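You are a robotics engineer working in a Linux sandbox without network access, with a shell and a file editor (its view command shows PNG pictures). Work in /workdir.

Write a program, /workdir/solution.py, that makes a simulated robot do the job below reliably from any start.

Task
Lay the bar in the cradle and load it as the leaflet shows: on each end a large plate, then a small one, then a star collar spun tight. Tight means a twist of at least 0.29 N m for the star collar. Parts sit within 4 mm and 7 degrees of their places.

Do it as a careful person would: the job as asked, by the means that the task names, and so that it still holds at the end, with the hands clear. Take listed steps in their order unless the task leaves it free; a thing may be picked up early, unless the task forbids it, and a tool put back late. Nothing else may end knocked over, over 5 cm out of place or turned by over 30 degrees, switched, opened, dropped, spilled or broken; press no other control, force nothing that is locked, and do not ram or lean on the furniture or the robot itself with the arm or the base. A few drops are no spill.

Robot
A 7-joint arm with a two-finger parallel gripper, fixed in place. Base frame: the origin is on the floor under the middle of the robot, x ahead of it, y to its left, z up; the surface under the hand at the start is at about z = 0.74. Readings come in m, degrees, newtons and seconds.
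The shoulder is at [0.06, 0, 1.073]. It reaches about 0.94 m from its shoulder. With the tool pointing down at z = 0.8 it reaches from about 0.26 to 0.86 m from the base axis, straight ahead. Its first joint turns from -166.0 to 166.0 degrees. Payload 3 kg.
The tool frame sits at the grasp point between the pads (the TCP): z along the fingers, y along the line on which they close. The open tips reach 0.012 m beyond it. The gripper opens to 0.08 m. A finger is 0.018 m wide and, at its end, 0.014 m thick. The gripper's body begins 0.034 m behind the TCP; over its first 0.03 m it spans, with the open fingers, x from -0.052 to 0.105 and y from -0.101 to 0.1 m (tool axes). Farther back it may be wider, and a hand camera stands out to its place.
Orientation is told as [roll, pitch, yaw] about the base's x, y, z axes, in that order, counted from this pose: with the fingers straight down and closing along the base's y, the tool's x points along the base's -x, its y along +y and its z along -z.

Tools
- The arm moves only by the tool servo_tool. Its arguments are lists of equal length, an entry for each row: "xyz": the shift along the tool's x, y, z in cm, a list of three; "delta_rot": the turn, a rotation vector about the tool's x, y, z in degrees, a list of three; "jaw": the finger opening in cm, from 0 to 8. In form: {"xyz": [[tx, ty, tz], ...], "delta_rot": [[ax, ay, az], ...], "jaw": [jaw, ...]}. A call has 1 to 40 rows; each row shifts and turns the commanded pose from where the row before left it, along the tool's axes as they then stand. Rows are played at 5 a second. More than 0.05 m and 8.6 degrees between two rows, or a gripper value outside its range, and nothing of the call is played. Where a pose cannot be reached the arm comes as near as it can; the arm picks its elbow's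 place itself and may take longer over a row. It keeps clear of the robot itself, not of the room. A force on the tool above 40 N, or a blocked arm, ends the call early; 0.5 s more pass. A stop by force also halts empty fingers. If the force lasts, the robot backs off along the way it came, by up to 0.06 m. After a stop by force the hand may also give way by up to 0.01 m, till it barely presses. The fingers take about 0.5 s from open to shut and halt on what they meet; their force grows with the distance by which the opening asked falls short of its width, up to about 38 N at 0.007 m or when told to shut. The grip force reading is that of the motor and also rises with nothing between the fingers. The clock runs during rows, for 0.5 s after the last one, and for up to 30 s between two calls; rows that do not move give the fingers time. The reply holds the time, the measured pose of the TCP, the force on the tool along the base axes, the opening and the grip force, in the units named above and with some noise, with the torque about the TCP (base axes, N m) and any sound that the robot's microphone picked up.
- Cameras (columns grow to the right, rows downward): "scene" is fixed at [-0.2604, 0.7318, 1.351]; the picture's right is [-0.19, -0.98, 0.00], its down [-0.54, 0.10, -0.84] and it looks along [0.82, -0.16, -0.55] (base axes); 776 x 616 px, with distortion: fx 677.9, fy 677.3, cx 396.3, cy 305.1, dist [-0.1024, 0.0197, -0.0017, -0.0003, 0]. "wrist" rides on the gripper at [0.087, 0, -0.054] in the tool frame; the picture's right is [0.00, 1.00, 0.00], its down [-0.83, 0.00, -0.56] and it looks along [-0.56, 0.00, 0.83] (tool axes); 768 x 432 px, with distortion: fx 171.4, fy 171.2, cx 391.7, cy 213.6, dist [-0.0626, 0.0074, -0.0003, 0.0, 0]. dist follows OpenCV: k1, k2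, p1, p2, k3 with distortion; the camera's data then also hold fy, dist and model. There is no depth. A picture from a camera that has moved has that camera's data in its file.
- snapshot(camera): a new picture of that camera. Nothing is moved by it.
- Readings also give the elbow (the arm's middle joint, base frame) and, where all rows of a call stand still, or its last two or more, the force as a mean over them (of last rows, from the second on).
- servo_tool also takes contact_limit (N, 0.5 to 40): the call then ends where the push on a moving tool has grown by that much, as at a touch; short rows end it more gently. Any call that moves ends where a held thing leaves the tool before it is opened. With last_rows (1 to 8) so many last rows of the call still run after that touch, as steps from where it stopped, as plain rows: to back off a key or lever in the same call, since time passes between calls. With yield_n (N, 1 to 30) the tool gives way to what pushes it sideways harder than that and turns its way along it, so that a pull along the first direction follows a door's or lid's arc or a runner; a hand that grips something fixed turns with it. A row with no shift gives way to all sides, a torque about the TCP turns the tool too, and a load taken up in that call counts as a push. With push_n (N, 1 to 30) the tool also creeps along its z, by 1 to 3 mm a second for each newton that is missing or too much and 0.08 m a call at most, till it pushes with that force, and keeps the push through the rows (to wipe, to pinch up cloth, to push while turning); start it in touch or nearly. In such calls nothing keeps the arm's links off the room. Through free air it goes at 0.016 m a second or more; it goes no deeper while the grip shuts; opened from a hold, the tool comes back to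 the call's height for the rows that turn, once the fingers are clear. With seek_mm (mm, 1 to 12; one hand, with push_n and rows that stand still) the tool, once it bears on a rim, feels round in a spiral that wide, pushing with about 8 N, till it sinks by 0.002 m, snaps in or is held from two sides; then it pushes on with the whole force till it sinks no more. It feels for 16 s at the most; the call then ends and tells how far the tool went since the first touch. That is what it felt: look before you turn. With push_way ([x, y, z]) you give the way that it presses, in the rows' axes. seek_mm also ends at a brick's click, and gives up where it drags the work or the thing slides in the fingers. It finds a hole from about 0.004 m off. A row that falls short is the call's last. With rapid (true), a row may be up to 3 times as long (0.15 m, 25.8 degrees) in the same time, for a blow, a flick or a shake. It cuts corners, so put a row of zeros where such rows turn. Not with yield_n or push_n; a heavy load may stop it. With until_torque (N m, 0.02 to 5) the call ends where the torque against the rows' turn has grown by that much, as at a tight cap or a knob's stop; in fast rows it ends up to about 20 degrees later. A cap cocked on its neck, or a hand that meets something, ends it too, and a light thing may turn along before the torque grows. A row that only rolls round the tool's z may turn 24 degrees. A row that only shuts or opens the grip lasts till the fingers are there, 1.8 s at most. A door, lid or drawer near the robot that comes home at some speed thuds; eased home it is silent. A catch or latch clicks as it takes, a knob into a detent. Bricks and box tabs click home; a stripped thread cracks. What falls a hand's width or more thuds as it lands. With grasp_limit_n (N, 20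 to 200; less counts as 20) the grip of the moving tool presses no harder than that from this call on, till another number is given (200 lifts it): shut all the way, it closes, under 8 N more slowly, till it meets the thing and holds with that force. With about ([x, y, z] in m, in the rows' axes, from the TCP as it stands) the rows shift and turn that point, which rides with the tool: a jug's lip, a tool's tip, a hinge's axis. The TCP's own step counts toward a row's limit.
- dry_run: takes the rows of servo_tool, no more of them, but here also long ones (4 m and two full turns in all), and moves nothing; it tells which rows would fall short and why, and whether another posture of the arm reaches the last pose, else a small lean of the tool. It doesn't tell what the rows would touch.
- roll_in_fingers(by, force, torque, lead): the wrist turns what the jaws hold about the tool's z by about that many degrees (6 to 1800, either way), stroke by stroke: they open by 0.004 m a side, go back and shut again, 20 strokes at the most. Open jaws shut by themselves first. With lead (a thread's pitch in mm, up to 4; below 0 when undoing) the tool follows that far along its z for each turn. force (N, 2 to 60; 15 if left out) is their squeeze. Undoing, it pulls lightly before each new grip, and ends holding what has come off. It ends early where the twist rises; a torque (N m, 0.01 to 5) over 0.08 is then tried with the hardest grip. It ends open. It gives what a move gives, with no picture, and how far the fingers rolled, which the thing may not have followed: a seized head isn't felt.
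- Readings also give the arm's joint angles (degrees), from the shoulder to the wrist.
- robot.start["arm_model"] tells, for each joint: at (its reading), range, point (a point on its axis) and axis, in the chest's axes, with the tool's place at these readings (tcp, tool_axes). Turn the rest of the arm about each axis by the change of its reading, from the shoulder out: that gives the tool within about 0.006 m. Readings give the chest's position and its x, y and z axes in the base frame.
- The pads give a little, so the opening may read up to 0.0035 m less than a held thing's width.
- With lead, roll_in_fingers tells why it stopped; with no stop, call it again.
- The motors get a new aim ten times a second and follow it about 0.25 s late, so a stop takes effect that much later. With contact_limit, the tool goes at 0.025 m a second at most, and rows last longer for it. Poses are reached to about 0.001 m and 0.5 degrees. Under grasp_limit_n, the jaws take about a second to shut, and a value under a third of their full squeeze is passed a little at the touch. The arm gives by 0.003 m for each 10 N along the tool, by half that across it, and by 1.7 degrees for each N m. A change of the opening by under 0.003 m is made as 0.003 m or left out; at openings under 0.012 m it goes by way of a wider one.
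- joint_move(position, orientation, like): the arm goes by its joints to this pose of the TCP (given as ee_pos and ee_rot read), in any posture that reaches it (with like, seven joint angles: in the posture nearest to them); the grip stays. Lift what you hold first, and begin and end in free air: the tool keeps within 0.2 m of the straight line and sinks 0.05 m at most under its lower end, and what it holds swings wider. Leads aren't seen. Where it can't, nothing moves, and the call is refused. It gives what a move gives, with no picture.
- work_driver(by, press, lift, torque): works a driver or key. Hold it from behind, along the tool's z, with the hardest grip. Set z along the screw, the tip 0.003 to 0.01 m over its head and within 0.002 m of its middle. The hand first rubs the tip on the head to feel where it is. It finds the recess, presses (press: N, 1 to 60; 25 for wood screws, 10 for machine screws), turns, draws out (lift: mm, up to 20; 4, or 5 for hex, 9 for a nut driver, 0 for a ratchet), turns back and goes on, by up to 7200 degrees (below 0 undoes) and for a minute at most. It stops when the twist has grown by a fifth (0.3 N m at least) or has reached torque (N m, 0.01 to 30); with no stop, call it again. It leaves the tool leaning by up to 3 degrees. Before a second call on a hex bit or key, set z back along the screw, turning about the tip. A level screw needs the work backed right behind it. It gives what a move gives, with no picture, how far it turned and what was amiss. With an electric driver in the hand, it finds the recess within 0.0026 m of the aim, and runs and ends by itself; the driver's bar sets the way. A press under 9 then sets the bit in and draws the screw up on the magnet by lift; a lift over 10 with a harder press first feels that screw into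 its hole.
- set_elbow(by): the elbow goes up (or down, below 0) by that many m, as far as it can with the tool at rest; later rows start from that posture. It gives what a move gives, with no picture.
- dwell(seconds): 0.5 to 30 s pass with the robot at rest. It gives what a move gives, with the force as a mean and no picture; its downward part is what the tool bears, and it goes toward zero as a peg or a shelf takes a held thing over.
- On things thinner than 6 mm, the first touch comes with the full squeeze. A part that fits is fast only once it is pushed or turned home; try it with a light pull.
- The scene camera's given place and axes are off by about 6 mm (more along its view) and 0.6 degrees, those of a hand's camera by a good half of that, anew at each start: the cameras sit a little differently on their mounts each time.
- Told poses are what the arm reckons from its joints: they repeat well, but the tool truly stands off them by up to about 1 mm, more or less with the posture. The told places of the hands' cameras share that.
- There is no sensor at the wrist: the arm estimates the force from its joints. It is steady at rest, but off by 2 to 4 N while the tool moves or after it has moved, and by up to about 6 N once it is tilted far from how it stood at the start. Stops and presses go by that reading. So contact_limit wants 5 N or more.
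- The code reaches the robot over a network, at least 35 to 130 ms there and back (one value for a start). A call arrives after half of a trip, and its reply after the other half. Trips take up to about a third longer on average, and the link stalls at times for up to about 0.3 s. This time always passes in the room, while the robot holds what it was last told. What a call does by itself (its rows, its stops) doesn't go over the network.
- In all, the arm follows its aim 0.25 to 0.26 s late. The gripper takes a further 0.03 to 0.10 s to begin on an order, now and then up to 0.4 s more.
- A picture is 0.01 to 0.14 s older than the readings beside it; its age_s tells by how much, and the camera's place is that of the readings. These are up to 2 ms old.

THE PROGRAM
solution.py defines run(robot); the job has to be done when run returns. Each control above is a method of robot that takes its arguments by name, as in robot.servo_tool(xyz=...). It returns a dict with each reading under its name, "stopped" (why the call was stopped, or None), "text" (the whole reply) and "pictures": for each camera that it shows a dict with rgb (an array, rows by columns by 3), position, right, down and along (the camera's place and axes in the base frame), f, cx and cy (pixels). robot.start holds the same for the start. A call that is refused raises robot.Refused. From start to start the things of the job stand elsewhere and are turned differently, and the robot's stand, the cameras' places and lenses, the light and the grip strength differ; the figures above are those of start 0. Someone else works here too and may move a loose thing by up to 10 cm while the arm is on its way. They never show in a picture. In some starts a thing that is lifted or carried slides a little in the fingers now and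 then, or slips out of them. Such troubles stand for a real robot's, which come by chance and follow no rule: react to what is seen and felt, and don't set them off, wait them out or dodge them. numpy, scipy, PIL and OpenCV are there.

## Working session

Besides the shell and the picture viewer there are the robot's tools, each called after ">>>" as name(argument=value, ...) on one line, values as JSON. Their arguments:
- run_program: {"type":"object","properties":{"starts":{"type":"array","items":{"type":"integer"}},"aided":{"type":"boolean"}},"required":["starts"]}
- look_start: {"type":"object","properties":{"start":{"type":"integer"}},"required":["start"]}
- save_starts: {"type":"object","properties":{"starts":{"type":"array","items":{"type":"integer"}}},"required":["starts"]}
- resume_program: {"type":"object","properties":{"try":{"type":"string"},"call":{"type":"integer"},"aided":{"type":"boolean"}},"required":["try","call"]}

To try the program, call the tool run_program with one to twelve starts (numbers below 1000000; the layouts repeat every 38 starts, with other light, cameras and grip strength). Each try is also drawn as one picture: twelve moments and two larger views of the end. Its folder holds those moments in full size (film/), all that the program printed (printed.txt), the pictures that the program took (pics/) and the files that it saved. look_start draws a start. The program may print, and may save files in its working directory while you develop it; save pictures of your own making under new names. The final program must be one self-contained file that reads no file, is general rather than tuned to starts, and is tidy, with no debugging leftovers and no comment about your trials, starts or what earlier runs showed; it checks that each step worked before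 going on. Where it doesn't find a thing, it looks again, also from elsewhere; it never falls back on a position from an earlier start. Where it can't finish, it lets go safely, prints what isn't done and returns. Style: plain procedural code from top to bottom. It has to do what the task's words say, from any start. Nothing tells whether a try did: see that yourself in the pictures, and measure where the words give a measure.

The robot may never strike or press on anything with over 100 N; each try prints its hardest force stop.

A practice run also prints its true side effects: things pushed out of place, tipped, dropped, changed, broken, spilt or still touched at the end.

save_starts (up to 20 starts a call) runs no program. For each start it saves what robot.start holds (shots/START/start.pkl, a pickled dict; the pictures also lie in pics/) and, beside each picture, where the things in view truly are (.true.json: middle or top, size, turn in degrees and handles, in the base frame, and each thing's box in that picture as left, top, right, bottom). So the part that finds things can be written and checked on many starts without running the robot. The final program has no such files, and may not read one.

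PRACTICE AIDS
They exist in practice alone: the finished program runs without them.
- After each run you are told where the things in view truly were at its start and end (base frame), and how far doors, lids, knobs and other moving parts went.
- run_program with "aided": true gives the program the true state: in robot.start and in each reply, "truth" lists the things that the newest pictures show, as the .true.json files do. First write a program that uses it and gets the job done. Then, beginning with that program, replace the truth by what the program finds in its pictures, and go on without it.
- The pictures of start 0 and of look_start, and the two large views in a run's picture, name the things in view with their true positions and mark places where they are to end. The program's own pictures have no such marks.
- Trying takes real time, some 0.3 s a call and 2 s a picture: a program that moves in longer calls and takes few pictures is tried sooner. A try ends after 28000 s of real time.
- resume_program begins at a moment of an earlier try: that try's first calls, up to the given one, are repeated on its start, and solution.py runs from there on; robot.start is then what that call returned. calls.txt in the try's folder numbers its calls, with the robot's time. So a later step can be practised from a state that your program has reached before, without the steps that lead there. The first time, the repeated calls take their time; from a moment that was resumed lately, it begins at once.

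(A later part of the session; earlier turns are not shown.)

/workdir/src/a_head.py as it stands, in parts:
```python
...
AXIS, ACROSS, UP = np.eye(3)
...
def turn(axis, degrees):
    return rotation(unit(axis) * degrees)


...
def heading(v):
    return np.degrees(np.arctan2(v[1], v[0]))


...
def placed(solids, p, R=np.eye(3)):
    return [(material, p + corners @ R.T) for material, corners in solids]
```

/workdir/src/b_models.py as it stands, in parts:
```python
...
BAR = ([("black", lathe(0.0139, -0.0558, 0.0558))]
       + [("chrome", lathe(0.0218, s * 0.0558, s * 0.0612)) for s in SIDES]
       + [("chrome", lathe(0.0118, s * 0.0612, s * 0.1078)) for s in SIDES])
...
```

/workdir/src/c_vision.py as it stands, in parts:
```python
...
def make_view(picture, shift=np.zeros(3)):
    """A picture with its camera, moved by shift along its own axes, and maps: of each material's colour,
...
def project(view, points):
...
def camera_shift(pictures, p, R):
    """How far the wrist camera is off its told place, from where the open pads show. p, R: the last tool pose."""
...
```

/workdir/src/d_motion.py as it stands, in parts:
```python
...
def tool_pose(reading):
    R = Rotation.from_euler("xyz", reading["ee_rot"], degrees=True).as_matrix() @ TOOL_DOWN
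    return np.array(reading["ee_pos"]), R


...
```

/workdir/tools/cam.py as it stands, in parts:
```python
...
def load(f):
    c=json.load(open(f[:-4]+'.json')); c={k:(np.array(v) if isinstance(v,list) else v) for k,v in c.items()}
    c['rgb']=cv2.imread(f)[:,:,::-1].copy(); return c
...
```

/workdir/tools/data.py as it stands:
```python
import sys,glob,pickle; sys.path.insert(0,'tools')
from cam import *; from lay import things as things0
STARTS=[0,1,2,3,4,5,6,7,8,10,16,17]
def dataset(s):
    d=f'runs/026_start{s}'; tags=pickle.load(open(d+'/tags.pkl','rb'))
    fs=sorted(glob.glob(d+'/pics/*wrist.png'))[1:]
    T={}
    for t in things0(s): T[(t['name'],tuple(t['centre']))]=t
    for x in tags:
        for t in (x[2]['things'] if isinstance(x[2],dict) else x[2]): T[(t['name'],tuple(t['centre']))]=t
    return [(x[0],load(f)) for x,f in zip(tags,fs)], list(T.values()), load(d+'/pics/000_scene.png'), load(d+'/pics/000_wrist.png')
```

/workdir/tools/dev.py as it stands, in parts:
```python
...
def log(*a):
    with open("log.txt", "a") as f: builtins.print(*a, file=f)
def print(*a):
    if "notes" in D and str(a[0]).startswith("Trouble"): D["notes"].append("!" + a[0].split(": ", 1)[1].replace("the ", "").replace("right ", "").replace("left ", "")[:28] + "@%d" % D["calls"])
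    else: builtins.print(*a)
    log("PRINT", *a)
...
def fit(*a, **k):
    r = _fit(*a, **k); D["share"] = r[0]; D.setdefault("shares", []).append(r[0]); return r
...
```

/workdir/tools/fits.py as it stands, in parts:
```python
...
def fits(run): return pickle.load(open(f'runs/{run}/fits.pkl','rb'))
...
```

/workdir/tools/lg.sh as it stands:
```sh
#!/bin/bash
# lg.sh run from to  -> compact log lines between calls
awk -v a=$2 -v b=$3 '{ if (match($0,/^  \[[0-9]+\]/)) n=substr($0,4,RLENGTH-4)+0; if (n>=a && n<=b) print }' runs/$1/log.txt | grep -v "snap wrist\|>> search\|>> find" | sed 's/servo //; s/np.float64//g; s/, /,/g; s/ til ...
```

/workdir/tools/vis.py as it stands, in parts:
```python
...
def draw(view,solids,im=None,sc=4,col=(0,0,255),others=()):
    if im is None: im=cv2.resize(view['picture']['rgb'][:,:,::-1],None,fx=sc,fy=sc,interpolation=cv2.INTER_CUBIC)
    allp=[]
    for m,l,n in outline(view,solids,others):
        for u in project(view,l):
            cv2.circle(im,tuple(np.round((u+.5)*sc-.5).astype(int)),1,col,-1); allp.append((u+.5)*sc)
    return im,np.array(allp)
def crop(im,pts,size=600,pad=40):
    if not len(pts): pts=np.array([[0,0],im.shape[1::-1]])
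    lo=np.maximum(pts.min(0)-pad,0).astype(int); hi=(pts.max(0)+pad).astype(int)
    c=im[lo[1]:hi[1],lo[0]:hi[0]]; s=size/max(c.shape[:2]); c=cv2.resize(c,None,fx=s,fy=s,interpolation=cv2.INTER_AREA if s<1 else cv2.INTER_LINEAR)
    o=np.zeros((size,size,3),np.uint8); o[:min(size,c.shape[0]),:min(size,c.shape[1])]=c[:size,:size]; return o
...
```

>>> run_program(starts=[0,3,13,2,12,15,16,18,21,23,25,30], aided=true)

```text
start 0: the program ran to its end; ended at 1337 s after 766 calls; force stops 0; side effects: none; picture: runs/038_start0/film.png
truly, at the start (base frame, m): dumbbell cradle middle [0.512, 0.631, 0.788], turned 24.0 degrees; dumbbell bar middle [0.412, 0.535, 0.762], turned -137.0 degrees; large weight plate middle [0.33, 0.722, 0.794], turned 80.0 degrees; small weight plate middle [0.279, 0.734, 0.784], turned -100.0 degrees; large weight plate middle [0.734, 0.413, 0.794], turned -151.0 degrees; small weight plate middle [0.757, 0.366, 0.784], turned 29.0 degrees; star collar middle [0.228, 0.742, 0.772], turned 163.0 degrees; star collar middle [0.784, 0.321, 0.772], turned -67.0 degrees; plate stand middle [0.279, 0.733, 0.751], turned -10.0 degrees
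truly, at the end (base frame, m): dumbbell cradle middle [0.501, 0.559, 0.788], turned -28.0 degrees; dumbbell bar middle [0.502, 0.559, 0.825], turned -118.0 degrees; large weight plate middle [0.443, 0.591, 0.824], turned -118.0 degrees; small weight plate middle [0.432, 0.596, 0.824], turned -118.0 degrees; large weight plate middle [0.562, 0.527, 0.826], turned -118.0 degrees; star collar middle [0.419, 0.603, 0.825], turned 62.0 degrees; leaflet middle [0.685, 0.756, 0.873], turned -45.0 degrees; plate stand middle [0.279, 0.733, 0.751], turned -10.0 degrees; plate stand middle [0.759, 0.366, 0.751], turned -61.0 degrees
The dumbbell is loaded and both collars are tight.
calls 766 real 2326 r0.50 r0.46 r0.40 l0.51 l0.45 l0.49

start 3: the program ran to its end; ended at 1277 s after 750 calls; force stops 0; side effects: none; picture: runs/038_start3/film.png
truly, at the start (base frame, m): dumbbell cradle middle [0.549, 0.44, 0.788], turned 26.0 degrees; dumbbell bar middle [0.5, 0.244, 0.762], turned -133.0 degrees; large weight plate middle [0.426, 0.607, 0.794], turned 74.0 degrees; small weight plate middle [0.377, 0.625, 0.784], turned -106.0 degrees; large weight plate middle [0.78, 0.154, 0.794], turned -173.0 degrees; small weight plate middle [0.784, 0.102, 0.784], turned 7.0 degrees; star collar middle [0.326, 0.638, 0.772], turned 157.0 degrees; star collar middle [0.791, 0.05, 0.772], turned -90.0 degrees
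truly, at the end (base frame, m): dumbbell cradle middle [0.529, 0.429, 0.788], turned -31.0 degrees; dumbbell bar middle [0.53, 0.428, 0.825], turned -122.0 degrees; large weight plate middle [0.473, 0.463, 0.824], turned 58.0 degrees; small weight plate middle [0.462, 0.47, 0.824], turned -122.0 degrees; large weight plate middle [0.588, 0.392, 0.824], turned -122.0 degrees; star collar middle [0.45, 0.478, 0.825], turned -122.0 degrees; star collar middle [0.61, 0.378, 0.825], turned -122.0 degrees; leaflet middle [0.756, 0.544, 0.873], turned -45.0 degrees; plate stand middle [0.377, 0.624, 0.751], turned -16.0 degrees
The dumbbell is loaded and both collars are tight.
calls 750 real 2342 r0.48 r0.51 r0.52 l0.47 l0.47 l0.48

start 13: the program ran to its end; ended at 475 s after 229 calls; force stops 2, the hardest at 40 N; side effects: none; picture: runs/038_start13/film.png
truly, at the start (base frame, m): dumbbell cradle middle [0.441, 0.583, 0.788], turned 36.0 degrees; dumbbell bar middle [0.324, 0.526, 0.762], turned -133.0 degrees; large weight plate middle [0.208, 0.658, 0.794], turned 32.0 degrees; small weight plate middle [0.182, 0.704, 0.784], turned -148.0 degrees; large weight plate middle [0.511, 0.372, 0.794], turned -128.0 degrees; small weight plate middle [0.55, 0.337, 0.784], turned 51.0 degrees; star collar middle [0.154, 0.748, 0.772], turned 115.0 degrees; star collar middle [0.591, 0.305, 0.772], turned -45.0 degrees; plate stand middle [0.181, 0.704, 0.751], turned -58.0 degrees
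truly, at the end (base frame, m): dumbbell cradle middle [0.428, 0.564, 0.788], turned -15.0 degrees; dumbbell bar middle [0.426, 0.564, 0.825], turned -105.0 degrees; large weight plate middle [0.361, 0.582, 0.824], turned 77.0 degrees; small weight plate middle [0.182, 0.704, 0.784], turned -148.0 degrees; large weight plate middle [0.492, 0.546, 0.824], turned -105.0 degrees; small weight plate middle [0.52, 0.353, 0.768], turned -15.0 degrees; star collar middle [0.154, 0.747, 0.772], turned -65.0 degrees; star collar middle [0.593, 0.305, 0.772], turned 34.0 degrees; plate stand middle [0.552, 0.337, 0.751], turned -38.0 degrees
Trouble with the right small plate: the right small plate slipped out of the fingers.
Trouble with the right small plate: the right small plate slipped out of the fingers.
Trouble with the right small plate: the right small plate slipped out of the fingers.
Trouble with the right small plate: the place is out of reach.
Trouble with the right small plate: the place is out of reach.
Trouble with the right small plate: the place is out of reach.
Trouble with the right small plate: the place is out of reach.
Stopped: the right small plate could not be put in its place. Not done: load the right small plate, load the left small plate, tighten the right collar, tighten the left collar, check the right collar, check the left collar
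calls 229 real 712

start 2: the program ran to its end; ended at 1711 s after 906 calls; force stops 0; side effects: none; picture: runs/038_start2/film.png
truly, at the start (base frame, m): dumbbell cradle middle [0.385, 0.592, 0.788], turned -145.0 degrees; dumbbell bar middle [0.209, 0.55, 0.762], turned -132.0 degrees; large weight plate middle [0.05, 0.743, 0.794], turned 8.0 degrees; small weight plate middle [0.046, 0.795, 0.784], turned -172.0 degrees; large weight plate middle [0.56, 0.458, 0.794], turned -143.0 degrees; small weight plate middle [0.589, 0.414, 0.784], turned 36.0 degrees; star collar middle [0.038, 0.846, 0.772], turned 91.0 degrees; star collar middle [0.621, 0.373, 0.772], turned -60.0 degrees; plate stand middle [0.59, 0.415, 0.751], turned -54.0 degrees
truly, at the end (base frame, m): dumbbell cradle middle [0.313, 0.64, 0.788], turned 171.0 degrees; dumbbell bar middle [0.314, 0.64, 0.825], turned 81.0 degrees; large weight plate middle [0.247, 0.651, 0.824], turned 81.0 degrees; small weight plate middle [0.235, 0.653, 0.824], turned 81.0 degrees; large weight plate middle [0.381, 0.63, 0.824], turned 81.0 degrees; star collar middle [0.221, 0.655, 0.825], turned 81.0 degrees; star collar middle [0.407, 0.625, 0.825], turned 81.0 degrees; leaflet middle [0.499, 0.781, 0.873], turned -47.0 degrees; plate stand middle [0.049, 0.771, 0.751], turned -83.0 degrees
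Trouble with the right collar: the cradle could not be pinned down.
Trouble with the right collar: the cradle could not be pinned down.
The dumbbell is loaded and both collars are tight.
calls 906 real 2827 r0.51 r0.47 r0.53 l0.54 l0.48 l0.46

start 12: the program ran to its end; ended at 1261 s after 741 calls; force stops 0; side effects: none; picture: runs/038_start12/film.png
truly, at the start (base frame, m): dumbbell cradle middle [0.577, 0.543, 0.788], turned 73.0 degrees; dumbbell bar middle [0.445, 0.46, 0.762], turned -127.0 degrees; large weight plate middle [0.309, 0.642, 0.794], turned 38.0 degrees; small weight plate middle [0.28, 0.685, 0.784], turned -142.0 degrees; large weight plate middle [0.733, 0.314, 0.794], turned -115.0 degrees; small weight plate middle [0.779, 0.29, 0.784], turned 65.0 degrees; star collar middle [0.247, 0.725, 0.772], turned 121.0 degrees; plate stand middle [0.279, 0.684, 0.751], turned -52.0 degrees
truly, at the end (base frame, m): dumbbell cradle middle [0.533, 0.496, 0.788], turned 135.0 degrees; dumbbell bar middle [0.534, 0.495, 0.825], turned 44.0 degrees; large weight plate middle [0.487, 0.544, 0.824], turned 44.0 degrees; small weight plate middle [0.478, 0.552, 0.824], turned 44.0 degrees; large weight plate middle [0.581, 0.447, 0.825], turned 44.0 degrees; small weight plate middle [0.59, 0.438, 0.825], turned 44.0 degrees; star collar middle [0.468, 0.563, 0.825], turned 44.0 degrees; star collar middle [0.6, 0.427, 0.825], turned 44.0 degrees; leaflet middle [0.764, 0.659, 0.873], turned -46.0 degrees; plate stand middle [0.279, 0.684, 0.751], turned -52.0 degrees; plate stand middle [0.779, 0.29, 0.751], turned -25.0 degrees
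The dumbbell is loaded and both collars are tight.
calls 741 real 2238 r0.45 r0.54 r0.41 l0.39 l0.53 l0.43

start 15: the program ran to its end; ended at 1366 s after 782 calls; force stops 0; side effects: none; picture: runs/038_start15/film.png
truly, at the start (base frame, m): dumbbell cradle middle [0.55, 0.442, 0.788], turned -57.0 degrees; dumbbell bar middle [0.363, 0.401, 0.762], turned -124.0 degrees; large weight plate middle [0.332, 0.599, 0.794], turned 11.0 degrees; small weight plate middle [0.325, 0.65, 0.784], turned -169.0 degrees; large weight plate middle [0.684, 0.341, 0.794], turned -168.0 degrees; small weight plate middle [0.691, 0.29, 0.784], turned 11.0 degrees; star collar middle [0.314, 0.701, 0.772], turned 95.0 degrees; star collar middle [0.703, 0.239, 0.772], turned -85.0 degrees; plate stand middle [0.324, 0.65, 0.751], turned -79.0 degrees
truly, at the end (base frame, m): dumbbell cradle middle [0.521, 0.436, 0.788], turned -44.0 degrees; dumbbell bar middle [0.522, 0.435, 0.825], turned 45.0 degrees; large weight plate middle [0.475, 0.483, 0.825], turned 45.0 degrees; small weight plate middle [0.466, 0.492, 0.825], turned 45.0 degrees; large weight plate middle [0.571, 0.389, 0.825], turned 45.0 degrees; star collar middle [0.455, 0.502, 0.825], turned 45.0 degrees; leaflet middle [0.631, 0.659, 0.873], turned -44.0 degrees; plate stand middle [0.324, 0.649, 0.751], turned -79.0 degrees; plate stand middle [0.692, 0.289, 0.751], turned -78.0 degrees
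The dumbbell is loaded and both collars are tight.
calls 782 real 2370 r0.39 r0.50 r0.54 l0.36 l0.51 l0.47 l0.47

start 16: the program ran to its end; ended at 1239 s after 737 calls; force stops 0; side effects: none; picture: runs/038_start16/film.png
truly, at the start (base frame, m): dumbbell cradle middle [0.435, 0.607, 0.788], turned -155.0 degrees; dumbbell bar middle [0.372, 0.457, 0.762], turned -141.0 degrees; large weight plate middle [0.274, 0.779, 0.794], turned 66.0 degrees; small weight plate middle [0.228, 0.802, 0.784], turned -114.0 degrees; large weight plate middle [0.527, 0.369, 0.794], turned -123.0 degrees; small weight plate middle [0.569, 0.338, 0.784], turned 57.0 degrees; star collar middle [0.18, 0.822, 0.772], turned 150.0 degrees; star collar middle [0.613, 0.311, 0.772], turned -40.0 degrees; plate stand middle [0.569, 0.339, 0.751], turned -33.0 degrees
truly, at the end (base frame, m): dumbbell cradle middle [0.416, 0.586, 0.788], turned 161.0 degrees; dumbbell bar middle [0.417, 0.586, 0.825], turned 70.0 degrees; large weight plate middle [0.354, 0.609, 0.824], turned 70.0 degrees; small weight plate middle [0.342, 0.613, 0.824], turned 70.0 degrees; large weight plate middle [0.481, 0.564, 0.825], turned 70.0 degrees; small weight plate middle [0.492, 0.56, 0.825], turned 70.0 degrees; star collar middle [0.328, 0.618, 0.825], turned 70.0 degrees; star collar middle [0.506, 0.554, 0.825], turned 70.0 degrees; leaflet middle [0.627, 0.734, 0.873], turned -45.0 degrees; plate stand middle [0.227, 0.802, 0.751], turned -24.0 degrees; plate stand middle [0.569, 0.339, 0.751], turned -33.0 degrees
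The dumbbell is loaded and both collars are tight.
calls 737 real 2165 r0.51 r0.52 r0.49 l0.51 l0.51 l0.44

start 18: the program ran to its end; ended at 1271 s after 709 calls; force stops 1, the hardest at 40 N; side effects: none; picture: runs/038_start18/film.png
truly, at the start (base frame, m): dumbbell cradle middle [0.492, 0.665, 0.788], turned -52.0 degrees; dumbbell bar middle [0.32, 0.612, 0.762], turned -149.0 degrees; large weight plate middle [0.203, 0.781, 0.794], turned 55.0 degrees; small weight plate middle [0.162, 0.813, 0.784], turned -125.0 degrees; large weight plate middle [0.617, 0.476, 0.794], turned -108.0 degrees; small weight plate middle [0.665, 0.458, 0.784], turned 72.0 degrees; star collar middle [0.119, 0.842, 0.772], turned 138.0 degrees; star collar middle [0.715, 0.442, 0.772], turned -25.0 degrees; room door middle [0.259, -0.259, 0.999], turned to 0.0 degrees (shut 0.0, open 100.0)
truly, at the end (base frame, m): dumbbell cradle middle [0.449, 0.593, 0.788], turned -33.0 degrees; dumbbell bar middle [0.45, 0.593, 0.825], turned 56.0 degrees; large weight plate middle [0.394, 0.631, 0.824], turned 56.0 degrees; small weight plate middle [0.384, 0.638, 0.824], turned 56.0 degrees; large weight plate middle [0.506, 0.556, 0.825], turned 56.0 degrees; star collar middle [0.371, 0.646, 0.825], turned 56.0 degrees; leaflet middle [0.579, 0.862, 0.873], turned -45.0 degrees; plate stand middle [0.665, 0.458, 0.751], turned -18.0 degrees; plate stand middle [0.178, 0.8, 0.751], turned -36.0 degrees
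truly, parts that move: room door turns from 0 (shut) to 100 (open) degrees: 0 at the start, 0 to 0 on the way, 0 at the end
The dumbbell is loaded and both collars are tight.
calls 709 real 2228 r0.48 r0.49 r0.47 l0.56 l0.45 l0.48

start 21: the program ran to its end; ended at 1195 s after 700 calls; force stops 0; side effects: none; picture: runs/038_start21/film.png
truly, at the start (base frame, m): dumbbell cradle middle [0.523, 0.452, 0.788], turned -45.0 degrees; dumbbell bar middle [0.418, 0.365, 0.762], turned -129.0 degrees; large weight plate middle [0.35, 0.694, 0.794], turned 57.0 degrees; small weight plate middle [0.308, 0.725, 0.784], turned -123.0 degrees; large weight plate middle [0.626, 0.255, 0.794], turned -160.0 degrees; small weight plate middle [0.641, 0.206, 0.784], turned 20.0 degrees; star collar middle [0.263, 0.752, 0.772], turned 141.0 degrees; star collar middle [0.66, 0.157, 0.772], turned -76.0 degrees; plate stand middle [0.642, 0.206, 0.751], turned -70.0 degrees
truly, at the end (base frame, m): dumbbell cradle middle [0.507, 0.436, 0.788], turned -45.0 degrees; dumbbell bar middle [0.507, 0.435, 0.825], turned -136.0 degrees; large weight plate middle [0.46, 0.483, 0.824], turned 44.0 degrees; small weight plate middle [0.452, 0.492, 0.824], turned 44.0 degrees; large weight plate middle [0.555, 0.387, 0.825], turned -136.0 degrees; star collar middle [0.441, 0.502, 0.825], turned -136.0 degrees; leaflet middle [0.685, 0.614, 0.873], turned -45.0 degrees; plate stand middle [0.642, 0.207, 0.751], turned -70.0 degrees; plate stand middle [0.306, 0.725, 0.751], turned -33.0 degrees
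The dumbbell is loaded and both collars are tight.
calls 700 real 2047 r0.47 r0.46 r0.44 l0.47 l0.50 l0.47

start 23: the program ran to its end; ended at 1344 s after 795 calls; force stops 1, the hardest at 40 N; side effects: none; picture: runs/038_start23/film.png
truly, at the start (base frame, m): dumbbell cradle middle [0.582, 0.223, 0.788], turned -136.0 degrees; dumbbell bar middle [0.407, 0.229, 0.762], turned -140.0 degrees; large weight plate middle [0.371, 0.5, 0.794], turned 40.0 degrees; small weight plate middle [0.339, 0.542, 0.784], turned -140.0 degrees; large weight plate middle [0.745, 0.105, 0.794], turned -154.0 degrees; small weight plate middle [0.765, 0.057, 0.784], turned 25.0 degrees; star collar middle [0.305, 0.581, 0.772], turned 123.0 degrees; star collar middle [0.788, 0.011, 0.772], turned -71.0 degrees; leaflet middle [0.623, 0.513, 0.873], turned -45.0 degrees; plate stand middle [0.338, 0.541, 0.751], turned -50.0 degrees
truly, at the end (base frame, m): dumbbell cradle middle [0.567, 0.209, 0.788], turned -66.0 degrees; dumbbell bar middle [0.568, 0.208, 0.825], turned 23.0 degrees; large weight plate middle [0.54, 0.27, 0.825], turned 23.0 degrees; small weight plate middle [0.536, 0.281, 0.825], turned 23.0 degrees; large weight plate middle [0.595, 0.146, 0.825], turned 23.0 degrees; small weight plate middle [0.6, 0.135, 0.825], turned 23.0 degrees; star collar middle [0.53, 0.295, 0.825], turned -157.0 degrees; star collar middle [0.605, 0.121, 0.825], turned 23.0 degrees; leaflet middle [0.623, 0.513, 0.873], turned -45.0 degrees; plate stand middle [0.766, 0.057, 0.751], turned -65.0 degrees; plate stand middle [0.338, 0.541, 0.751], turned -50.0 degrees
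The dumbbell is loaded and both collars are tight.
calls 795 real 2287 r0.45 r0.48 r0.46 l0.51 l0.53 l0.51

start 25: the program ran to its end; ended at 1195 s after 703 calls; force stops 0; side effects: none; picture: runs/038_start25/film.png
truly, at the start (base frame, m): dumbbell cradle middle [0.395, 0.679, 0.788], turned 162.0 degrees; dumbbell bar middle [0.335, 0.506, 0.762], turned -145.0 degrees; large weight plate middle [0.201, 0.696, 0.794], turned 41.0 degrees; small weight plate middle [0.169, 0.737, 0.784], turned -139.0 degrees; large weight plate middle [0.602, 0.468, 0.794], turned -160.0 degrees; small weight plate middle [0.617, 0.418, 0.784], turned 20.0 degrees; star collar middle [0.134, 0.775, 0.772], turned 125.0 degrees; star collar middle [0.636, 0.37, 0.772], turned -76.0 degrees
truly, at the end (base frame, m): dumbbell cradle middle [0.376, 0.603, 0.788], turned 163.0 degrees; dumbbell bar middle [0.377, 0.603, 0.825], turned 72.0 degrees; large weight plate middle [0.312, 0.624, 0.824], turned 72.0 degrees; small weight plate middle [0.301, 0.628, 0.824], turned 72.0 degrees; large weight plate middle [0.441, 0.582, 0.825], turned 72.0 degrees; small weight plate middle [0.453, 0.579, 0.825], turned 72.0 degrees; star collar middle [0.287, 0.632, 0.825], turned -108.0 degrees; star collar middle [0.466, 0.574, 0.825], turned 72.0 degrees; plate stand middle [0.169, 0.736, 0.751], turned -49.0 degrees; leaflet middle [0.614, 0.756, 0.873], turned -45.0 degrees; plate stand middle [0.618, 0.419, 0.751], turned -70.0 degrees
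The dumbbell is loaded and both collars are tight.
calls 703 real 2062 r0.51 r0.47 r0.53 l0.54 l0.53 l0.51

start 30: the program ran to its end; ended at 51 s after 20 calls; force stops 0; side effects: none; picture: runs/038_start30/film.png
truly, at the start (base frame, m): dumbbell cradle middle [0.468, 0.645, 0.788], turned 55.0 degrees; dumbbell bar middle [0.384, 0.523, 0.762], turned -143.0 degrees; large weight plate middle [0.26, 0.688, 0.794], turned 44.0 degrees; small weight plate middle [0.226, 0.727, 0.784], turned -137.0 degrees; large weight plate middle [0.739, 0.392, 0.794], turned -118.0 degrees; small weight plate middle [0.784, 0.365, 0.784], turned 61.0 degrees; star collar middle [0.19, 0.764, 0.772], turned 127.0 degrees; star collar middle [0.83, 0.341, 0.772], turned -35.0 degrees
truly, at the end (base frame, m): dumbbell cradle middle [0.468, 0.645, 0.788], turned 55.0 degrees; dumbbell bar middle [0.384, 0.523, 0.762], turned -143.0 degrees; large weight plate middle [0.26, 0.688, 0.794], turned 44.0 degrees; small weight plate middle [0.226, 0.727, 0.784], turned -137.0 degrees; large weight plate middle [0.739, 0.392, 0.794], turned -118.0 degrees; small weight plate middle [0.784, 0.365, 0.784], turned 61.0 degrees; star collar middle [0.19, 0.764, 0.772], turned 127.0 degrees; star collar middle [0.83, 0.341, 0.772], turned -35.0 degrees; plate stand middle [0.225, 0.727, 0.751], turned -47.0 degrees
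Stopped: the cradle, the bar and both stands were not all found. Not done: lay the bar, load the right large plate, load the left large plate, load the right small plate, load the left small plate, tighten the right collar, tighten the left collar, check the right collar, check the left collar
calls 20 real 81
```

```bash
cd /workdir && tools/lg.sh 038_start30 0 20 260 | grep "<<\|PRINT\|>>"; echo; grep -n "PRINT\|POSE\|CHOOSE\|>> stand_up\|>> load_plate\|thud\|STOP" runs/038_start13/log.txt | sed 's/; the commanded.*//; s/(the readings.*//' | cut -c1-220 | sed -n 1,60p
```

```text
>> survey call 0
<< search [((0.56),[0.466,0.65,0.74],60),((0.29),[0.682,0.668,0.74],30),((0.14),[0.238,0.62,0.74],170),((0.12),[0.73,0.38,0.74],170)]
>> look_round call 0
<< search [((0.61),[0.468,0.64,0.74],60),((0.22),[0.594,0.706,0.74],120)]
<< find [((0.79),[0.468,0.646,0.74],55)]
<< search [((0.57),[0.388,0.524,0.762],120),((0.34),[0.712,0.692,0.762],140),((0.21),[0.328,0.308,0.762],50),((0.19),[0.478,0.308,0.762],130),((0.17),[0.304,0.392,0.762],130)]
<< find []
<< search [((0.62),[0.742,0.392,0.794],-30),((0.58),[0.262,0.686,0.794],130),((0.15),[0.646,0.74,0.794],30)]
<< find [((0.67),[0.742,0.391,0.794],-32),((0.54),[0.261,0.686,0.794],132)]
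>> look_round call 6
<< search [((0.63),[0.462,0.646,0.74],50)]
<< find [((0.8),[0.466,0.644,0.74],55)]
<< search [((0.62),[0.388,0.524,0.762],130),((0.4),[0.7,0.698,0.762],130),((0.19),[0.292,0.362,0.762],60),((0.18),[0.37,0.356,0.762],130),((0.15),[0.148,0.812,0.762],80)]
<< find [((0.44),[0.388,0.526,0.762],130),((0.35),[0.699,0.7,0.762],130)]
<< search [((0.7),[0.742,0.392,0.794],-30),((0.54),[0.262,0.686,0.794],130),((0.2),[0.196,0.764,0.794],-50)]
<< find [((0.66),[0.741,0.391,0.794],-31),((0.61),[0.261,0.685,0.794],132)]
>> look_round call 12
<< search [((0.6),[0.468,0.64,0.74],60),((0.13),[0.306,0.646,0.74],130)]
<< find [((0.74),[0.471,0.648,0.74],55)]
<< search [((0.58),[0.718,0.686,0.762],150),((0.48),[0.388,0.524,0.762],120),((0.18),[0.4,0.38,0.762],140),((0.14),[0.244,0.428,0.762],130),((0.14),[0.778,0.446,0.762],40)]
<< find []
<< search [((0.58),[0.748,0.392,0.794],-30),((0.55),[0.262,0.686,0.794],130)]
<< find [((0.73),[0.743,0.392,0.794],-32),((0.52),[0.26,0.686,0.794],132)]
PRINT Stopped: the cradle,the bar and both stands were not all found. Not done: lay the bar,load the right large plate,load the left large plate,load the right small plate,load the left small plate,tighten the right collar,tighten the left collar,check the rig
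>> let_go call 18
PRINT calls 20 real 81

35:CHOOSE cradle None cost 0 hand 80.6 fingers 65.5 stretch 0.100 roll 70 lean 0
42:  [12] servo n32 j8.0 t30 p [0.4397, 0.5847, 0.8325] [0.6, -0.1, 100.0] F [1.1, -0.2, 1.3] w 0.0799 0.0 q [63, 44, -7, 91, 7, 47, -47] STOP stopped in row 16: the force on the tool passed its limit at 40 N 
47:CHOOSE cradle None cost 0 hand 90.0 fingers 75.3 stretch 0.098 roll 49 lean 0
54:  [21] servo n23 j8.0 t42 p [0.4384, 0.5849, 0.8322] [0.4, 0.1, 85.4] F [2.5, -1.1, 2.3] w 0.0799 0.1 q [65, 44, -9, 91, 9, 47, -34] STOP stopped in row 14: the force on the tool changed by as much as was asked
59:CHOOSE cradle None cost 0 hand 88.7 fingers 76.0 stretch 0.097 roll 34 lean 0
66:  [30] servo n16 j8.0 t54 p [0.4379, 0.5859, 0.8324] [1.1, 0.2, 68.4] F [1.7, 1.2, 1.2] w 0.0799 0.1 q [67, 44, -12, 90, 12, 47, -19] STOP stopped in row 14: the force on the tool passed its limit at 40 N 
72:CHOOSE bar None cost 24 hand 5.1 fingers 2.2 stretch 0.260 roll 67 lean 24
94:>> load_plate right large plate call 49
96:CHOOSE right large plate right stand cost 0 hand 45.1 fingers 14.2 stretch 0.212 roll 10 lean 0
123:>> load_plate left large plate call 65
125:CHOOSE left large plate left stand cost 0 hand 45.0 fingers 14.2 stretch 0.122 roll -46 lean 0
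152:>> load_plate right small plate call 81
154:CHOOSE right small plate right stand cost 0 hand 49.7 fingers 14.3 stretch 0.199 roll 17 lean 0
163:  [88] servo n4 j0.0 t148 p [0.5498, 0.3369, 0.8523] [-0.1, 0.1, 51.3] F [1.8, -0.5, 0.9] w 0.0 16.1 q [44, 26, -10, 118, 7, 36, -22] STOP stopped in row 4: the held thing left the tool
164:PRINT Trouble with the right small plate: the right small plate slipped out of the fingers.
182:POSE 0.77 [0.5195 0.3524 0.7662] tilt 3 true (array([-1., -1., -2.]), 0)
183:>> load_plate right small plate call 102
185:CHOOSE right small plate None cost 108 hand 10.8 fingers -0.6 stretch 0.249 roll -73 lean 28
193:  [109] servo n5 j0.0 t194 p [0.5198, 0.3518, 0.8283] [2.6, -27.5, -19.3] F [2.1, 0.0, -1.8] w 0.0 15.4 q [79, 32, -39, 130, -22, 10, 87] STOP stopped in row 5: the held thing left the tool
194:PRINT Trouble with the right small plate: the right small plate slipped out of the fingers.
212:POSE 0.77 [0.5198 0.3505 0.7658] tilt 3 true (array([-0.,  0., -2.]), 0)
213:>> load_plate right small plate call 123
215:CHOOSE right small plate None cost 108 hand 10.1 fingers -0.4 stretch 0.229 roll -90 lean 28
223:  [130] servo n5 j0.0 t240 p [0.5197, 0.3501, 0.8284] [2.8, -27.4, -36.8] F [1.7, -1.9, 1.0] w 0.0 15.6 q [101, 49, -56, 125, 29, 24, 67] STOP stopped in row 5: the held thing left the tool
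224:PRINT Trouble with the right small plate: the right small plate slipped out of the fingers.
242:POSE 0.76 [0.5201 0.3501 0.7664] tilt 1 true (array([ 0.,  0., -2.]), 0)
243:>> load_plate right small plate call 144
245:CHOOSE right small plate None cost 108 hand 15.6 fingers 2.0 stretch 0.213 roll -96 lean 25
257:PRINT Trouble with the right small plate: the place is out of reach.
277:POSE 0.76 [0.5201 0.3502 0.7662] tilt 2 true (array([-1.,  0., -2.]), 0)
278:>> load_plate right small plate call 168
280:CHOOSE right small plate None cost 108 hand 14.1 fingers 3.5 stretch 0.223 roll -93 lean 26
292:PRINT Trouble with the right small plate: the place is out of reach.
312:POSE 0.77 [0.5203 0.351  0.7663] tilt 1 true (array([-1.,  0., -2.]), 0)
313:>> load_plate right small plate call 192
315:CHOOSE right small plate None cost 108 hand 15.7 fingers 3.3 stretch 0.216 roll -94 lean 25
327:PRINT Trouble with the right small plate: the place is out of reach.
347:POSE 0.76 [0.5199 0.3513 0.7652] tilt 4 true (array([-0.,  0., -3.]), 0)
348:>> load_plate right small plate call 216
350:CHOOSE right small plate None cost 115 hand 12.4 fingers 1.5 stretch 0.252 roll -73 lean 28
362:PRINT Trouble with the right small plate: the place is out of reach.
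363:PRINT Stopped: the right small plate could not be put in its place. Not done: load the right small plate, load the left small plate, tighten the right collar, tighten the left collar, check the right collar, check th
366:  [226] servo n9 j0.0 t470 p [0.5194, 0.3521, 0.7732] [3.4, -27.5, -19.5] F [0.8, -0.8, -2.1] w 0.0729 20.4 q [92, 52, -43, 125, 47, 8, 37] STOP stopped in row 9: the force on the tool changed by as much as was asked
370:PRINT calls 229 real 712
```

View /workdir/runs/038_start30/film.png

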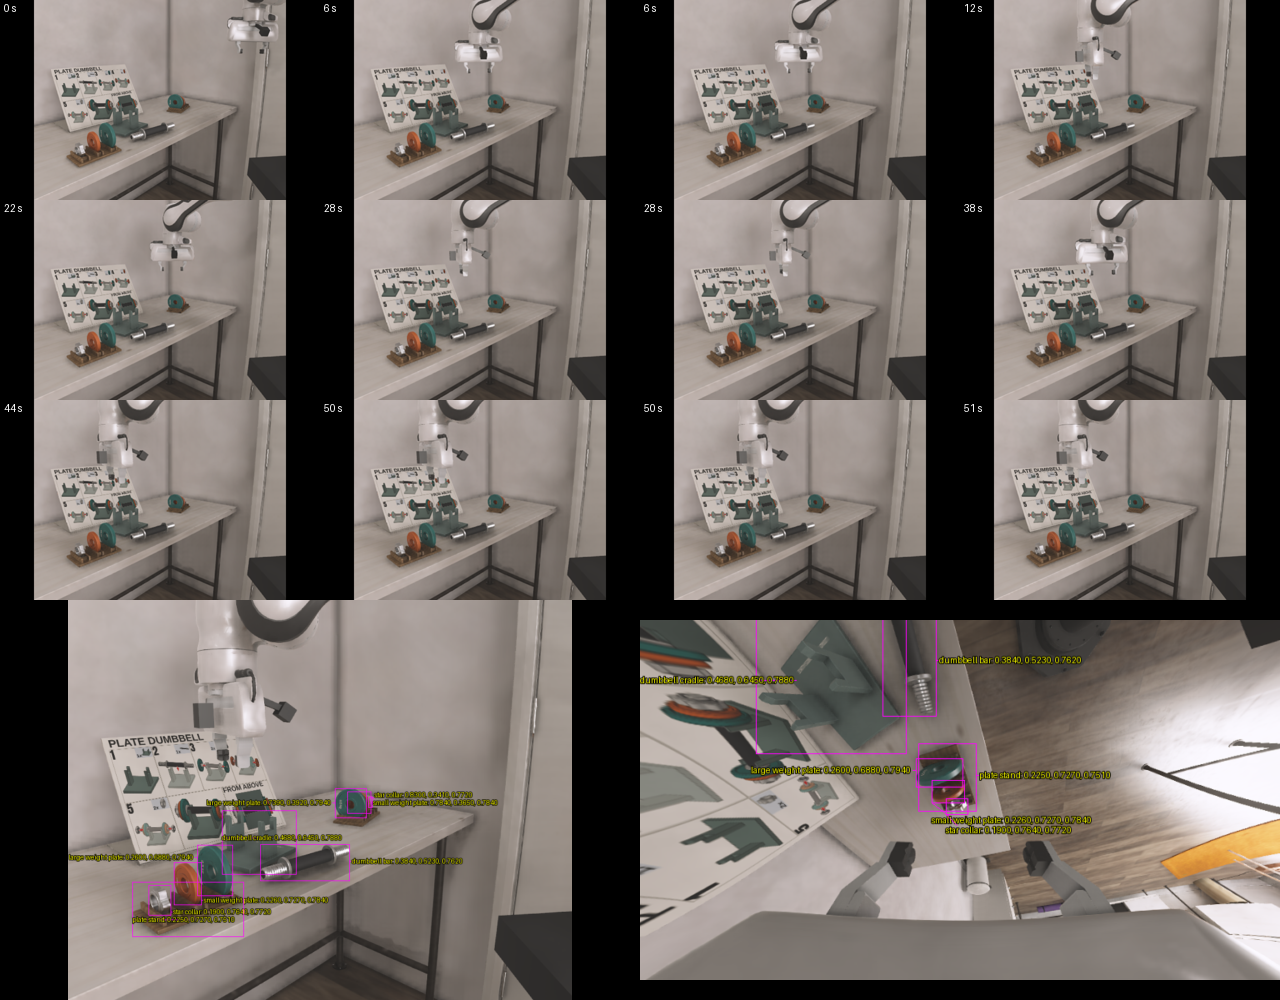

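```bash
cd /workdir && cat tools/vis.py && cat > /tmp/a.py <<'EOF'
exec(open('tools/fits.py').read())
run='038_start30'
fs=sorted(glob.glob(f'runs/{run}/pics/*wrist.png')); print(fs)
pics=[load(f) for f in fs]
def shift_of(pics):
    # tool pose from the log
    import re
    L=[l for l in open(f'runs/{run}/log.txt') if l.startswith('  [5] ')][0]
    a=re.findall(r'\[([^\]]*)\]',L); r={'ee_pos':eval(a[1]),'ee_rot':eval(a[2])}
    return camera_shift(pics[:4],*tool_pose(r))
sh=shift_of(pics); print(sh)
V=[make_view(p,sh) for p in pics[1:4]]
p=np.array([0.384,0.523,0.762]); R=turn(UP,127)
s,p2,R2=fit(V,BAR,p,R,(6,6,.01,.01,.01,6),spans=(6,5,4,3,2,2)); print(s,p2,heading(R2[:,0]))
ims=[]
for v in V:
    im,c=draw(v,placed(BAR,p2,R2),sc=5); ims.append(crop(im,c,600))
for v in V:
    px=project(v,p2[None])[0]; m=cv2.resize((np.dstack([v['maps']['black']]*3)*255).astype(np.uint8),None,fx=5,fy=5); ims.append(crop(m,px[None]*5,600))
cv2.imwrite('/tmp/a.png',cv2.resize(np.vstack([np.hstack(ims[:3]),np.hstack(ims[3:])]),None,fx=.8,fy=.8))
EOF
python /tmp/a.py
```

```text
import sys; sys.path.insert(0,'tools')
from data import *
for f in ('a_head','b_models','c_vision'): exec(open(f'src/{f}.py').read())
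def tool_of(c):
    A=np.array([c['right'],c['down'],c['along']]); M=np.array([[0,1,0],[-0.82692,0,-0.56232],[-0.56232,0,0.82692]])
    R=A.T@M; return c['position']-R@np.array([0.0866,0,-0.0533]),R
def draw(view,solids,im=None,sc=4,col=(0,0,255),others=()):
    if im is None: im=cv2.resize(view['picture']['rgb'][:,:,::-1],None,fx=sc,fy=sc,interpolation=cv2.INTER_CUBIC)
    allp=[]
    for m,l,n in outline(view,solids,others):
        for u in project(view,l):
            cv2.circle(im,tuple(np.round((u+.5)*sc-.5).astype(int)),1,col,-1); allp.append((u+.5)*sc)
    return im,np.array(allp)
def crop(im,pts,size=600,pad=40):
    if not len(pts): pts=np.array([[0,0],im.shape[1::-1]])
    lo=np.maximum(pts.min(0)-pad,0).astype(int); hi=(pts.max(0)+pad).astype(int)
    c=im[lo[1]:hi[1],lo[0]:hi[0]]; s=size/max(c.shape[:2]); c=cv2.resize(c,None,fx=s,fy=s,interpolation=cv2.INTER_AREA if s<1 else cv2.INTER_LINEAR)
    o=np.zeros((size,size,3),np.uint8); o[:min(size,c.shape[0]),:min(size,c.shape[1])]=c[:size,:size]; return o
def sheet(ims,cols,f='out/m.png'):
    ims=list(ims)
    while len(ims)%cols: ims.append(ims[0]*0)
    cv2.imwrite(f,np.vstack([np.hstack(ims[r:r+cols]) for r in range(0,len(ims),cols)]))
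def true_pose(t):
    p=np.array(t['centre'],float); n=t['name']
    if 'cradle' in n: return CRADLE,at_height(p,0.74),turn(UP,t['yaw'])
    if 'stand' in n: return STAND,at_height(p,0.74),turn(UP,t['yaw'])
    return {'bar':BAR,'large':LARGE,'small':SMALL,'collar':COLLAR}[[k for k in ('bar','large','small','collar') if k in n][0]],p,turn(UP,t['yaw']+90)
def calibrated(s):
    V,T,sc,w0=dataset(s); P=[w0]+[c for t,c in V[:3]]; m=camera_shift(P,*tool_of(P[-1]))
    return [(t,make_view(c,m)) for t,c in V],T,m
['runs/038_start30/pics/000_wrist.png', 'runs/038_start30/pics/003_wrist.png', 'runs/038_start30/pics/005_wrist.png', 'runs/038_start30/pics/008_wrist.png', 'runs/038_start30/pics/011_wrist.png', 'runs/038_start30/pics/013_wrist.png', 'runs/038_start30/pics/016_wrist.png', 'runs/038_start30/pics/019_wrist.png', 'runs/038_start30/pics/021_wrist.png', 'runs/038_start30/pics/024_wrist.png']
[-0.0023 -0.0006  0.0015]
0.425414364640884 [0.3851 0.523  0.762 ] 127.7952484182537
```

View /tmp/a.png

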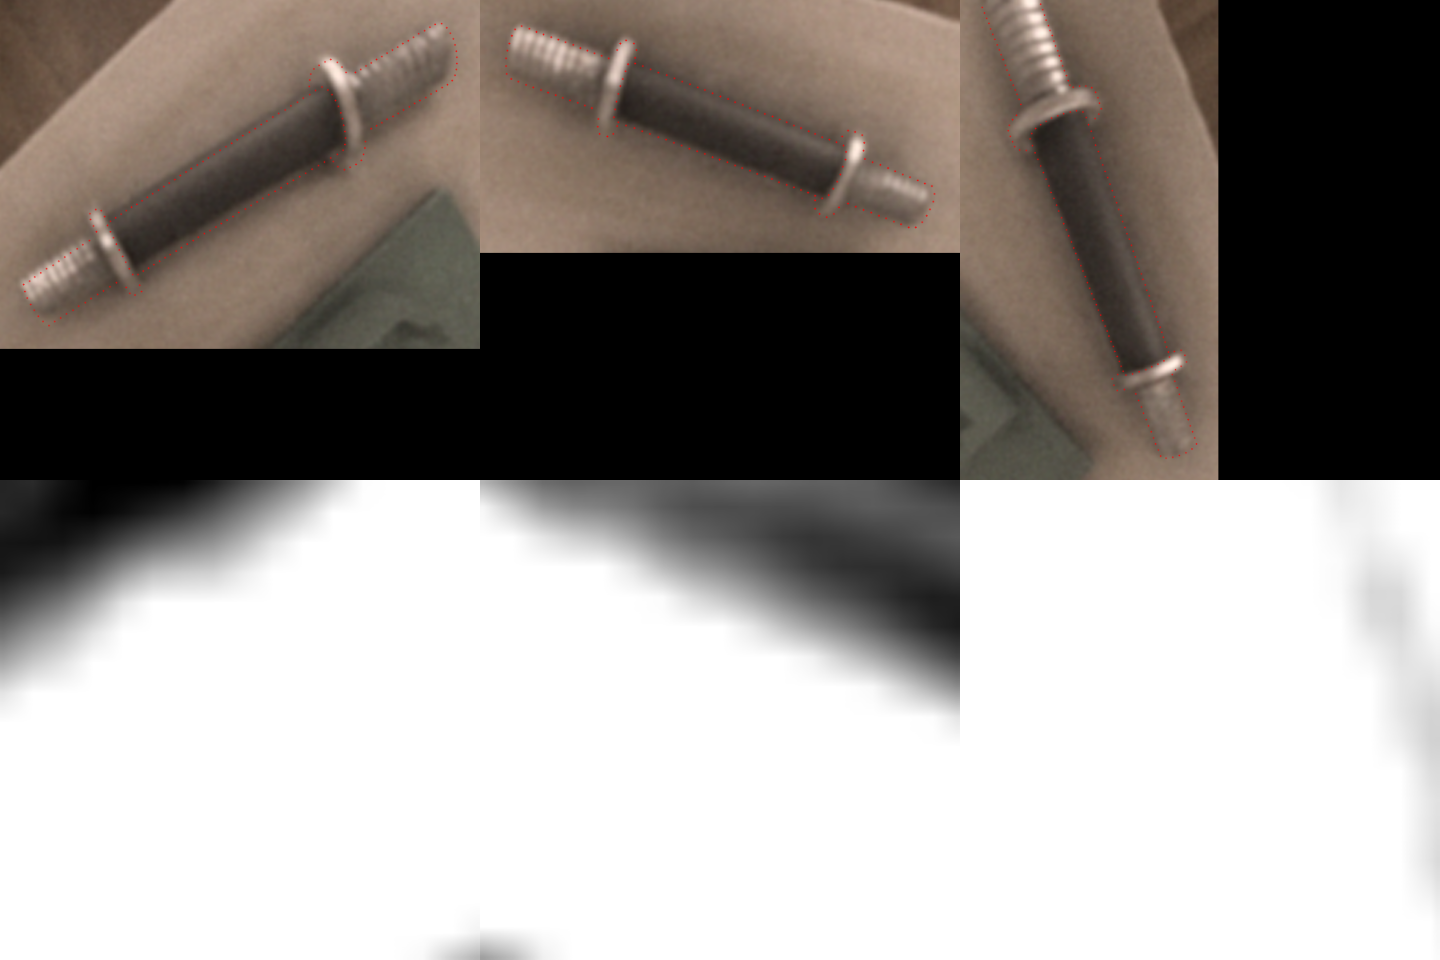

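```bash
cd /workdir && cat tools/data.py | head -40; grep -n "PRINT\|POSE\|CHOOSE\|>> stand_up\|>> load_plate\|thud\|STOP\|MEASURE.*cradle\|>> look_round\|<< find " runs/038_start2/log.txt | sed 's/; the commanded.*//; s/(the readings.*//; s/np.float64//g; s/ tilt [0-9]*//g' | cut -c1-150 | sed -n 18,75p
```

```text
import sys,glob,pickle; sys.path.insert(0,'tools')
from cam import *; from lay import things as things0
STARTS=[0,1,2,3,4,5,6,7,8,10,16,17]
def dataset(s):
    d=f'runs/026_start{s}'; tags=pickle.load(open(d+'/tags.pkl','rb'))
    fs=sorted(glob.glob(d+'/pics/*wrist.png'))[1:]
    T={}
    for t in things0(s): T[(t['name'],tuple(t['centre']))]=t
    for x in tags:
        for t in (x[2]['things'] if isinstance(x[2],dict) else x[2]): T[(t['name'],tuple(t['centre']))]=t
    return [(x[0],load(f)) for x,f in zip(tags,fs)], list(T.values()), load(d+'/pics/000_scene.png'), load(d+'/pics/000_wrist.png')
81:MEASURE#3 True 0.84 moved 1.4 cradle err ax 1.3 lat 0.7 z 0.0 yaw 0.4
82:CHOOSE cradle None cost 0 hand 75.1 fingers 76.0 stretch 0.075 roll 44 lean 0
85:MEASURE#4 True 0.83 moved 0.2 cradle err ax 1.4 lat 0.5 z 0.0 yaw 0.2
89:  [31] servo n21 j8.0 t60 p [0.3257, 0.6691, 0.831] [0.6, -0.3, 96.8] F [0.7, 0.5, -1.7] w 0.08 0.0 q [56, 48, 15, 84, -14, 50, -21] STOP stopped i
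93:MEASURE#5 True 0.85 moved 1.8 cradle err ax 1.5 lat 1.3 z 0.0 yaw 0.6
94:CHOOSE cradle None cost 0 hand 78.4 fingers 76.0 stretch 0.074 roll 33 lean 0
97:MEASURE#6 True 0.83 moved 0.3 cradle err ax 1.6 lat 1.1 z 0.0 yaw 0.7
101:  [40] servo n16 j8.0 t70 p [0.3255, 0.6703, 0.8302] [0.4, 0.0, 91.7] F [0.8, 0.5, -0.6] w 0.08 0.0 q [57, 49, 14, 83, -14, 50, -16] STOP stopped 
105:MEASURE#7 True 0.81 moved 1.4 cradle err ax 1.2 lat 0.8 z 0.0 yaw 1.0
106:CHOOSE cradle None cost 0 hand 81.2 fingers 76.0 stretch 0.074 roll 29 lean 0
109:MEASURE#8 True 0.80 moved 0.0 cradle err ax 1.2 lat 0.8 z 0.0 yaw 0.9
113:  [49] servo n14 j8.0 t82 p [0.3232, 0.672, 0.8327] [0.5, -0.2, 77.1] F [0.7, -0.1, -0.1] w 0.08 0.0 q [59, 48, 12, 83, -12, 50, -2] STOP stopped 
117:MEASURE#9 True 0.75 moved 1.2 cradle err ax 1.6 lat 0.3 z 0.0 yaw 0.6
119:CHOOSE bar None cost 0 hand 10.4 fingers 12.0 stretch 0.212 roll 64 lean 0
126:<< find [((0.41), [0.238, 0.418, 0.762], 134)]
127:CHOOSE bar None cost 0 hand 58.0 fingers 12.0 stretch 0.327 roll 67 lean 0
134:<< find []
135:>> look_round call 56
145:<< find [((0.64), [0.21, 0.549, 0.762], 137)]
146:CHOOSE bar None cost 0 hand 18.6 fingers 12.0 stretch 0.217 roll 63 lean 0
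159:MEASURE#14 True 0.83 moved 1.5 cradle err ax 0.2 lat -0.1 z 0.0 yaw -0.3
167:MEASURE#15 True 0.64 moved 2.3 cradle err ax -0.3 lat 0.4 z 0.0 yaw -0.3; bar err ax -0.1 lat -0.6 z -0.5 yaw -0.3
168:>> load_plate right large plate call 78
170:CHOOSE right large plate right stand cost 0 hand 45.0 fingers 14.2 stretch 0.119 roll -7 lean 0
185:MEASURE#19 True 0.77 moved 0.7 cradle err ax -0.3 lat 1.1 z 0.0 yaw -0.3; bar err ax -0.2 lat 0.1 z -0.5 yaw -0.3
194:MEASURE#20 True 0.70 moved 0.5 cradle err ax 0.1 lat 0.9 z 0.0 yaw -0.4; bar err ax 1.3 lat 0.1 z -0.5 yaw -0.4
197:>> load_plate left large plate call 94
199:CHOOSE left large plate left stand cost 0 hand 45.0 fingers 14.2 stretch 0.055 roll 95 lean 0
214:MEASURE#25 True 0.63 moved 0.6 cradle err ax 0.7 lat 0.9 z 0.0 yaw -0.8; bar err ax 1.9 lat 0.0 z -0.5 yaw -0.8
223:MEASURE#26 True 0.69 moved 0.5 cradle err ax 1.1 lat 0.5 z 0.0 yaw -0.3; bar err ax 2.3 lat -0.4 z -0.5 yaw -0.3
226:>> load_plate right small plate call 110
228:CHOOSE right small plate right stand cost 0 hand 49.7 fingers 14.3 stretch 0.122 roll -2 lean 0
243:MEASURE#31 True 0.43 moved 1.1 cradle err ax 0.2 lat 1.1 z 0.0 yaw -0.4; bar err ax 1.3 lat 0.2 z -0.5 yaw -0.4
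252:MEASURE#32 True 0.60 moved 0.4 cradle err ax 0.3 lat 0.7 z 0.0 yaw -0.4; bar err ax 1.5 lat -0.1 z -0.5 yaw -0.4
261:MEASURE#34 True 0.55 moved 0.1 cradle err ax 0.4 lat 0.7 z 0.0 yaw -0.2; bar err ax 1.6 lat -0.2 z -0.5 yaw -0.2
264:>> load_plate left small plate call 131
266:CHOOSE left small plate left stand cost 0 hand 49.7 fingers 14.3 stretch -0.002 roll 96 lean 0
282:MEASURE#39 True 0.57 moved 0.9 cradle err ax -0.4 lat 0.2 z 0.0 yaw -0.3; bar err ax 0.8 lat -0.6 z -0.5 yaw -0.3
291:MEASURE#40 True 0.62 moved 1.1 cradle err ax 0.8 lat 0.1 z 0.0 yaw -0.4; bar err ax 0.9 lat -0.9 z -0.5 yaw -0.4
300:MEASURE#42 True 0.60 moved 0.3 cradle err ax 1.0 lat -0.0 z 0.0 yaw -0.2; bar err ax 1.2 lat -1.0 z -0.5 yaw -0.2
305:CHOOSE right collar right stand cost 15 hand 40.1 fingers 2.7 stretch 0.111 roll 99 lean 15
320:MEASURE#47 False 0.40 moved 0.0 cradle err ax 1.0 lat -0.0 z 0.0 yaw -0.2; bar err ax 1.2 lat -1.0 z -0.5 yaw -0.2
324:<< find []
325:>> look_round call 162
335:<< find [((0.63), [0.315, 0.64, 0.74], -9)]
339:MEASURE#49 False 0.36 moved 0.0 cradle err ax 2.2 lat 0.6 z 0.0 yaw 0.2; bar err ax 2.4 lat -0.4 z -0.5 yaw 0.2
343:<< find []
344:>> look_round call 170
354:<< find [((0.64), [0.315, 0.64, 0.74], -9)]
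358:MEASURE#51 False 0.36 moved 0.0 cradle err ax 2.2 lat 0.4 z 0.0 yaw 0.0; bar err ax 2.4 lat -0.5 z -0.5 yaw 0.0
362:<< find []
363:>> look_round call 178
373:<< find [((0.61), [0.315, 0.64, 0.74], -9)]
377:MEASURE#53 False 0.39 moved 0.0 cradle err ax 2.2 lat 0.4 z 0.0 yaw 0.1; bar err ax 2.3 lat -0.6 z -0.5 yaw 0.1
381:<< find []
382:>> look_round call 186
392:<< find [((0.63), [0.315, 0.64, 0.74], -9)]
396:MEASURE#55 False 0.34 moved 0.0 cradle err ax 2.4 lat 0.6 z 0.0 yaw 0.1; bar err ax 2.5 lat -0.4 z -0.5 yaw 0.1
```

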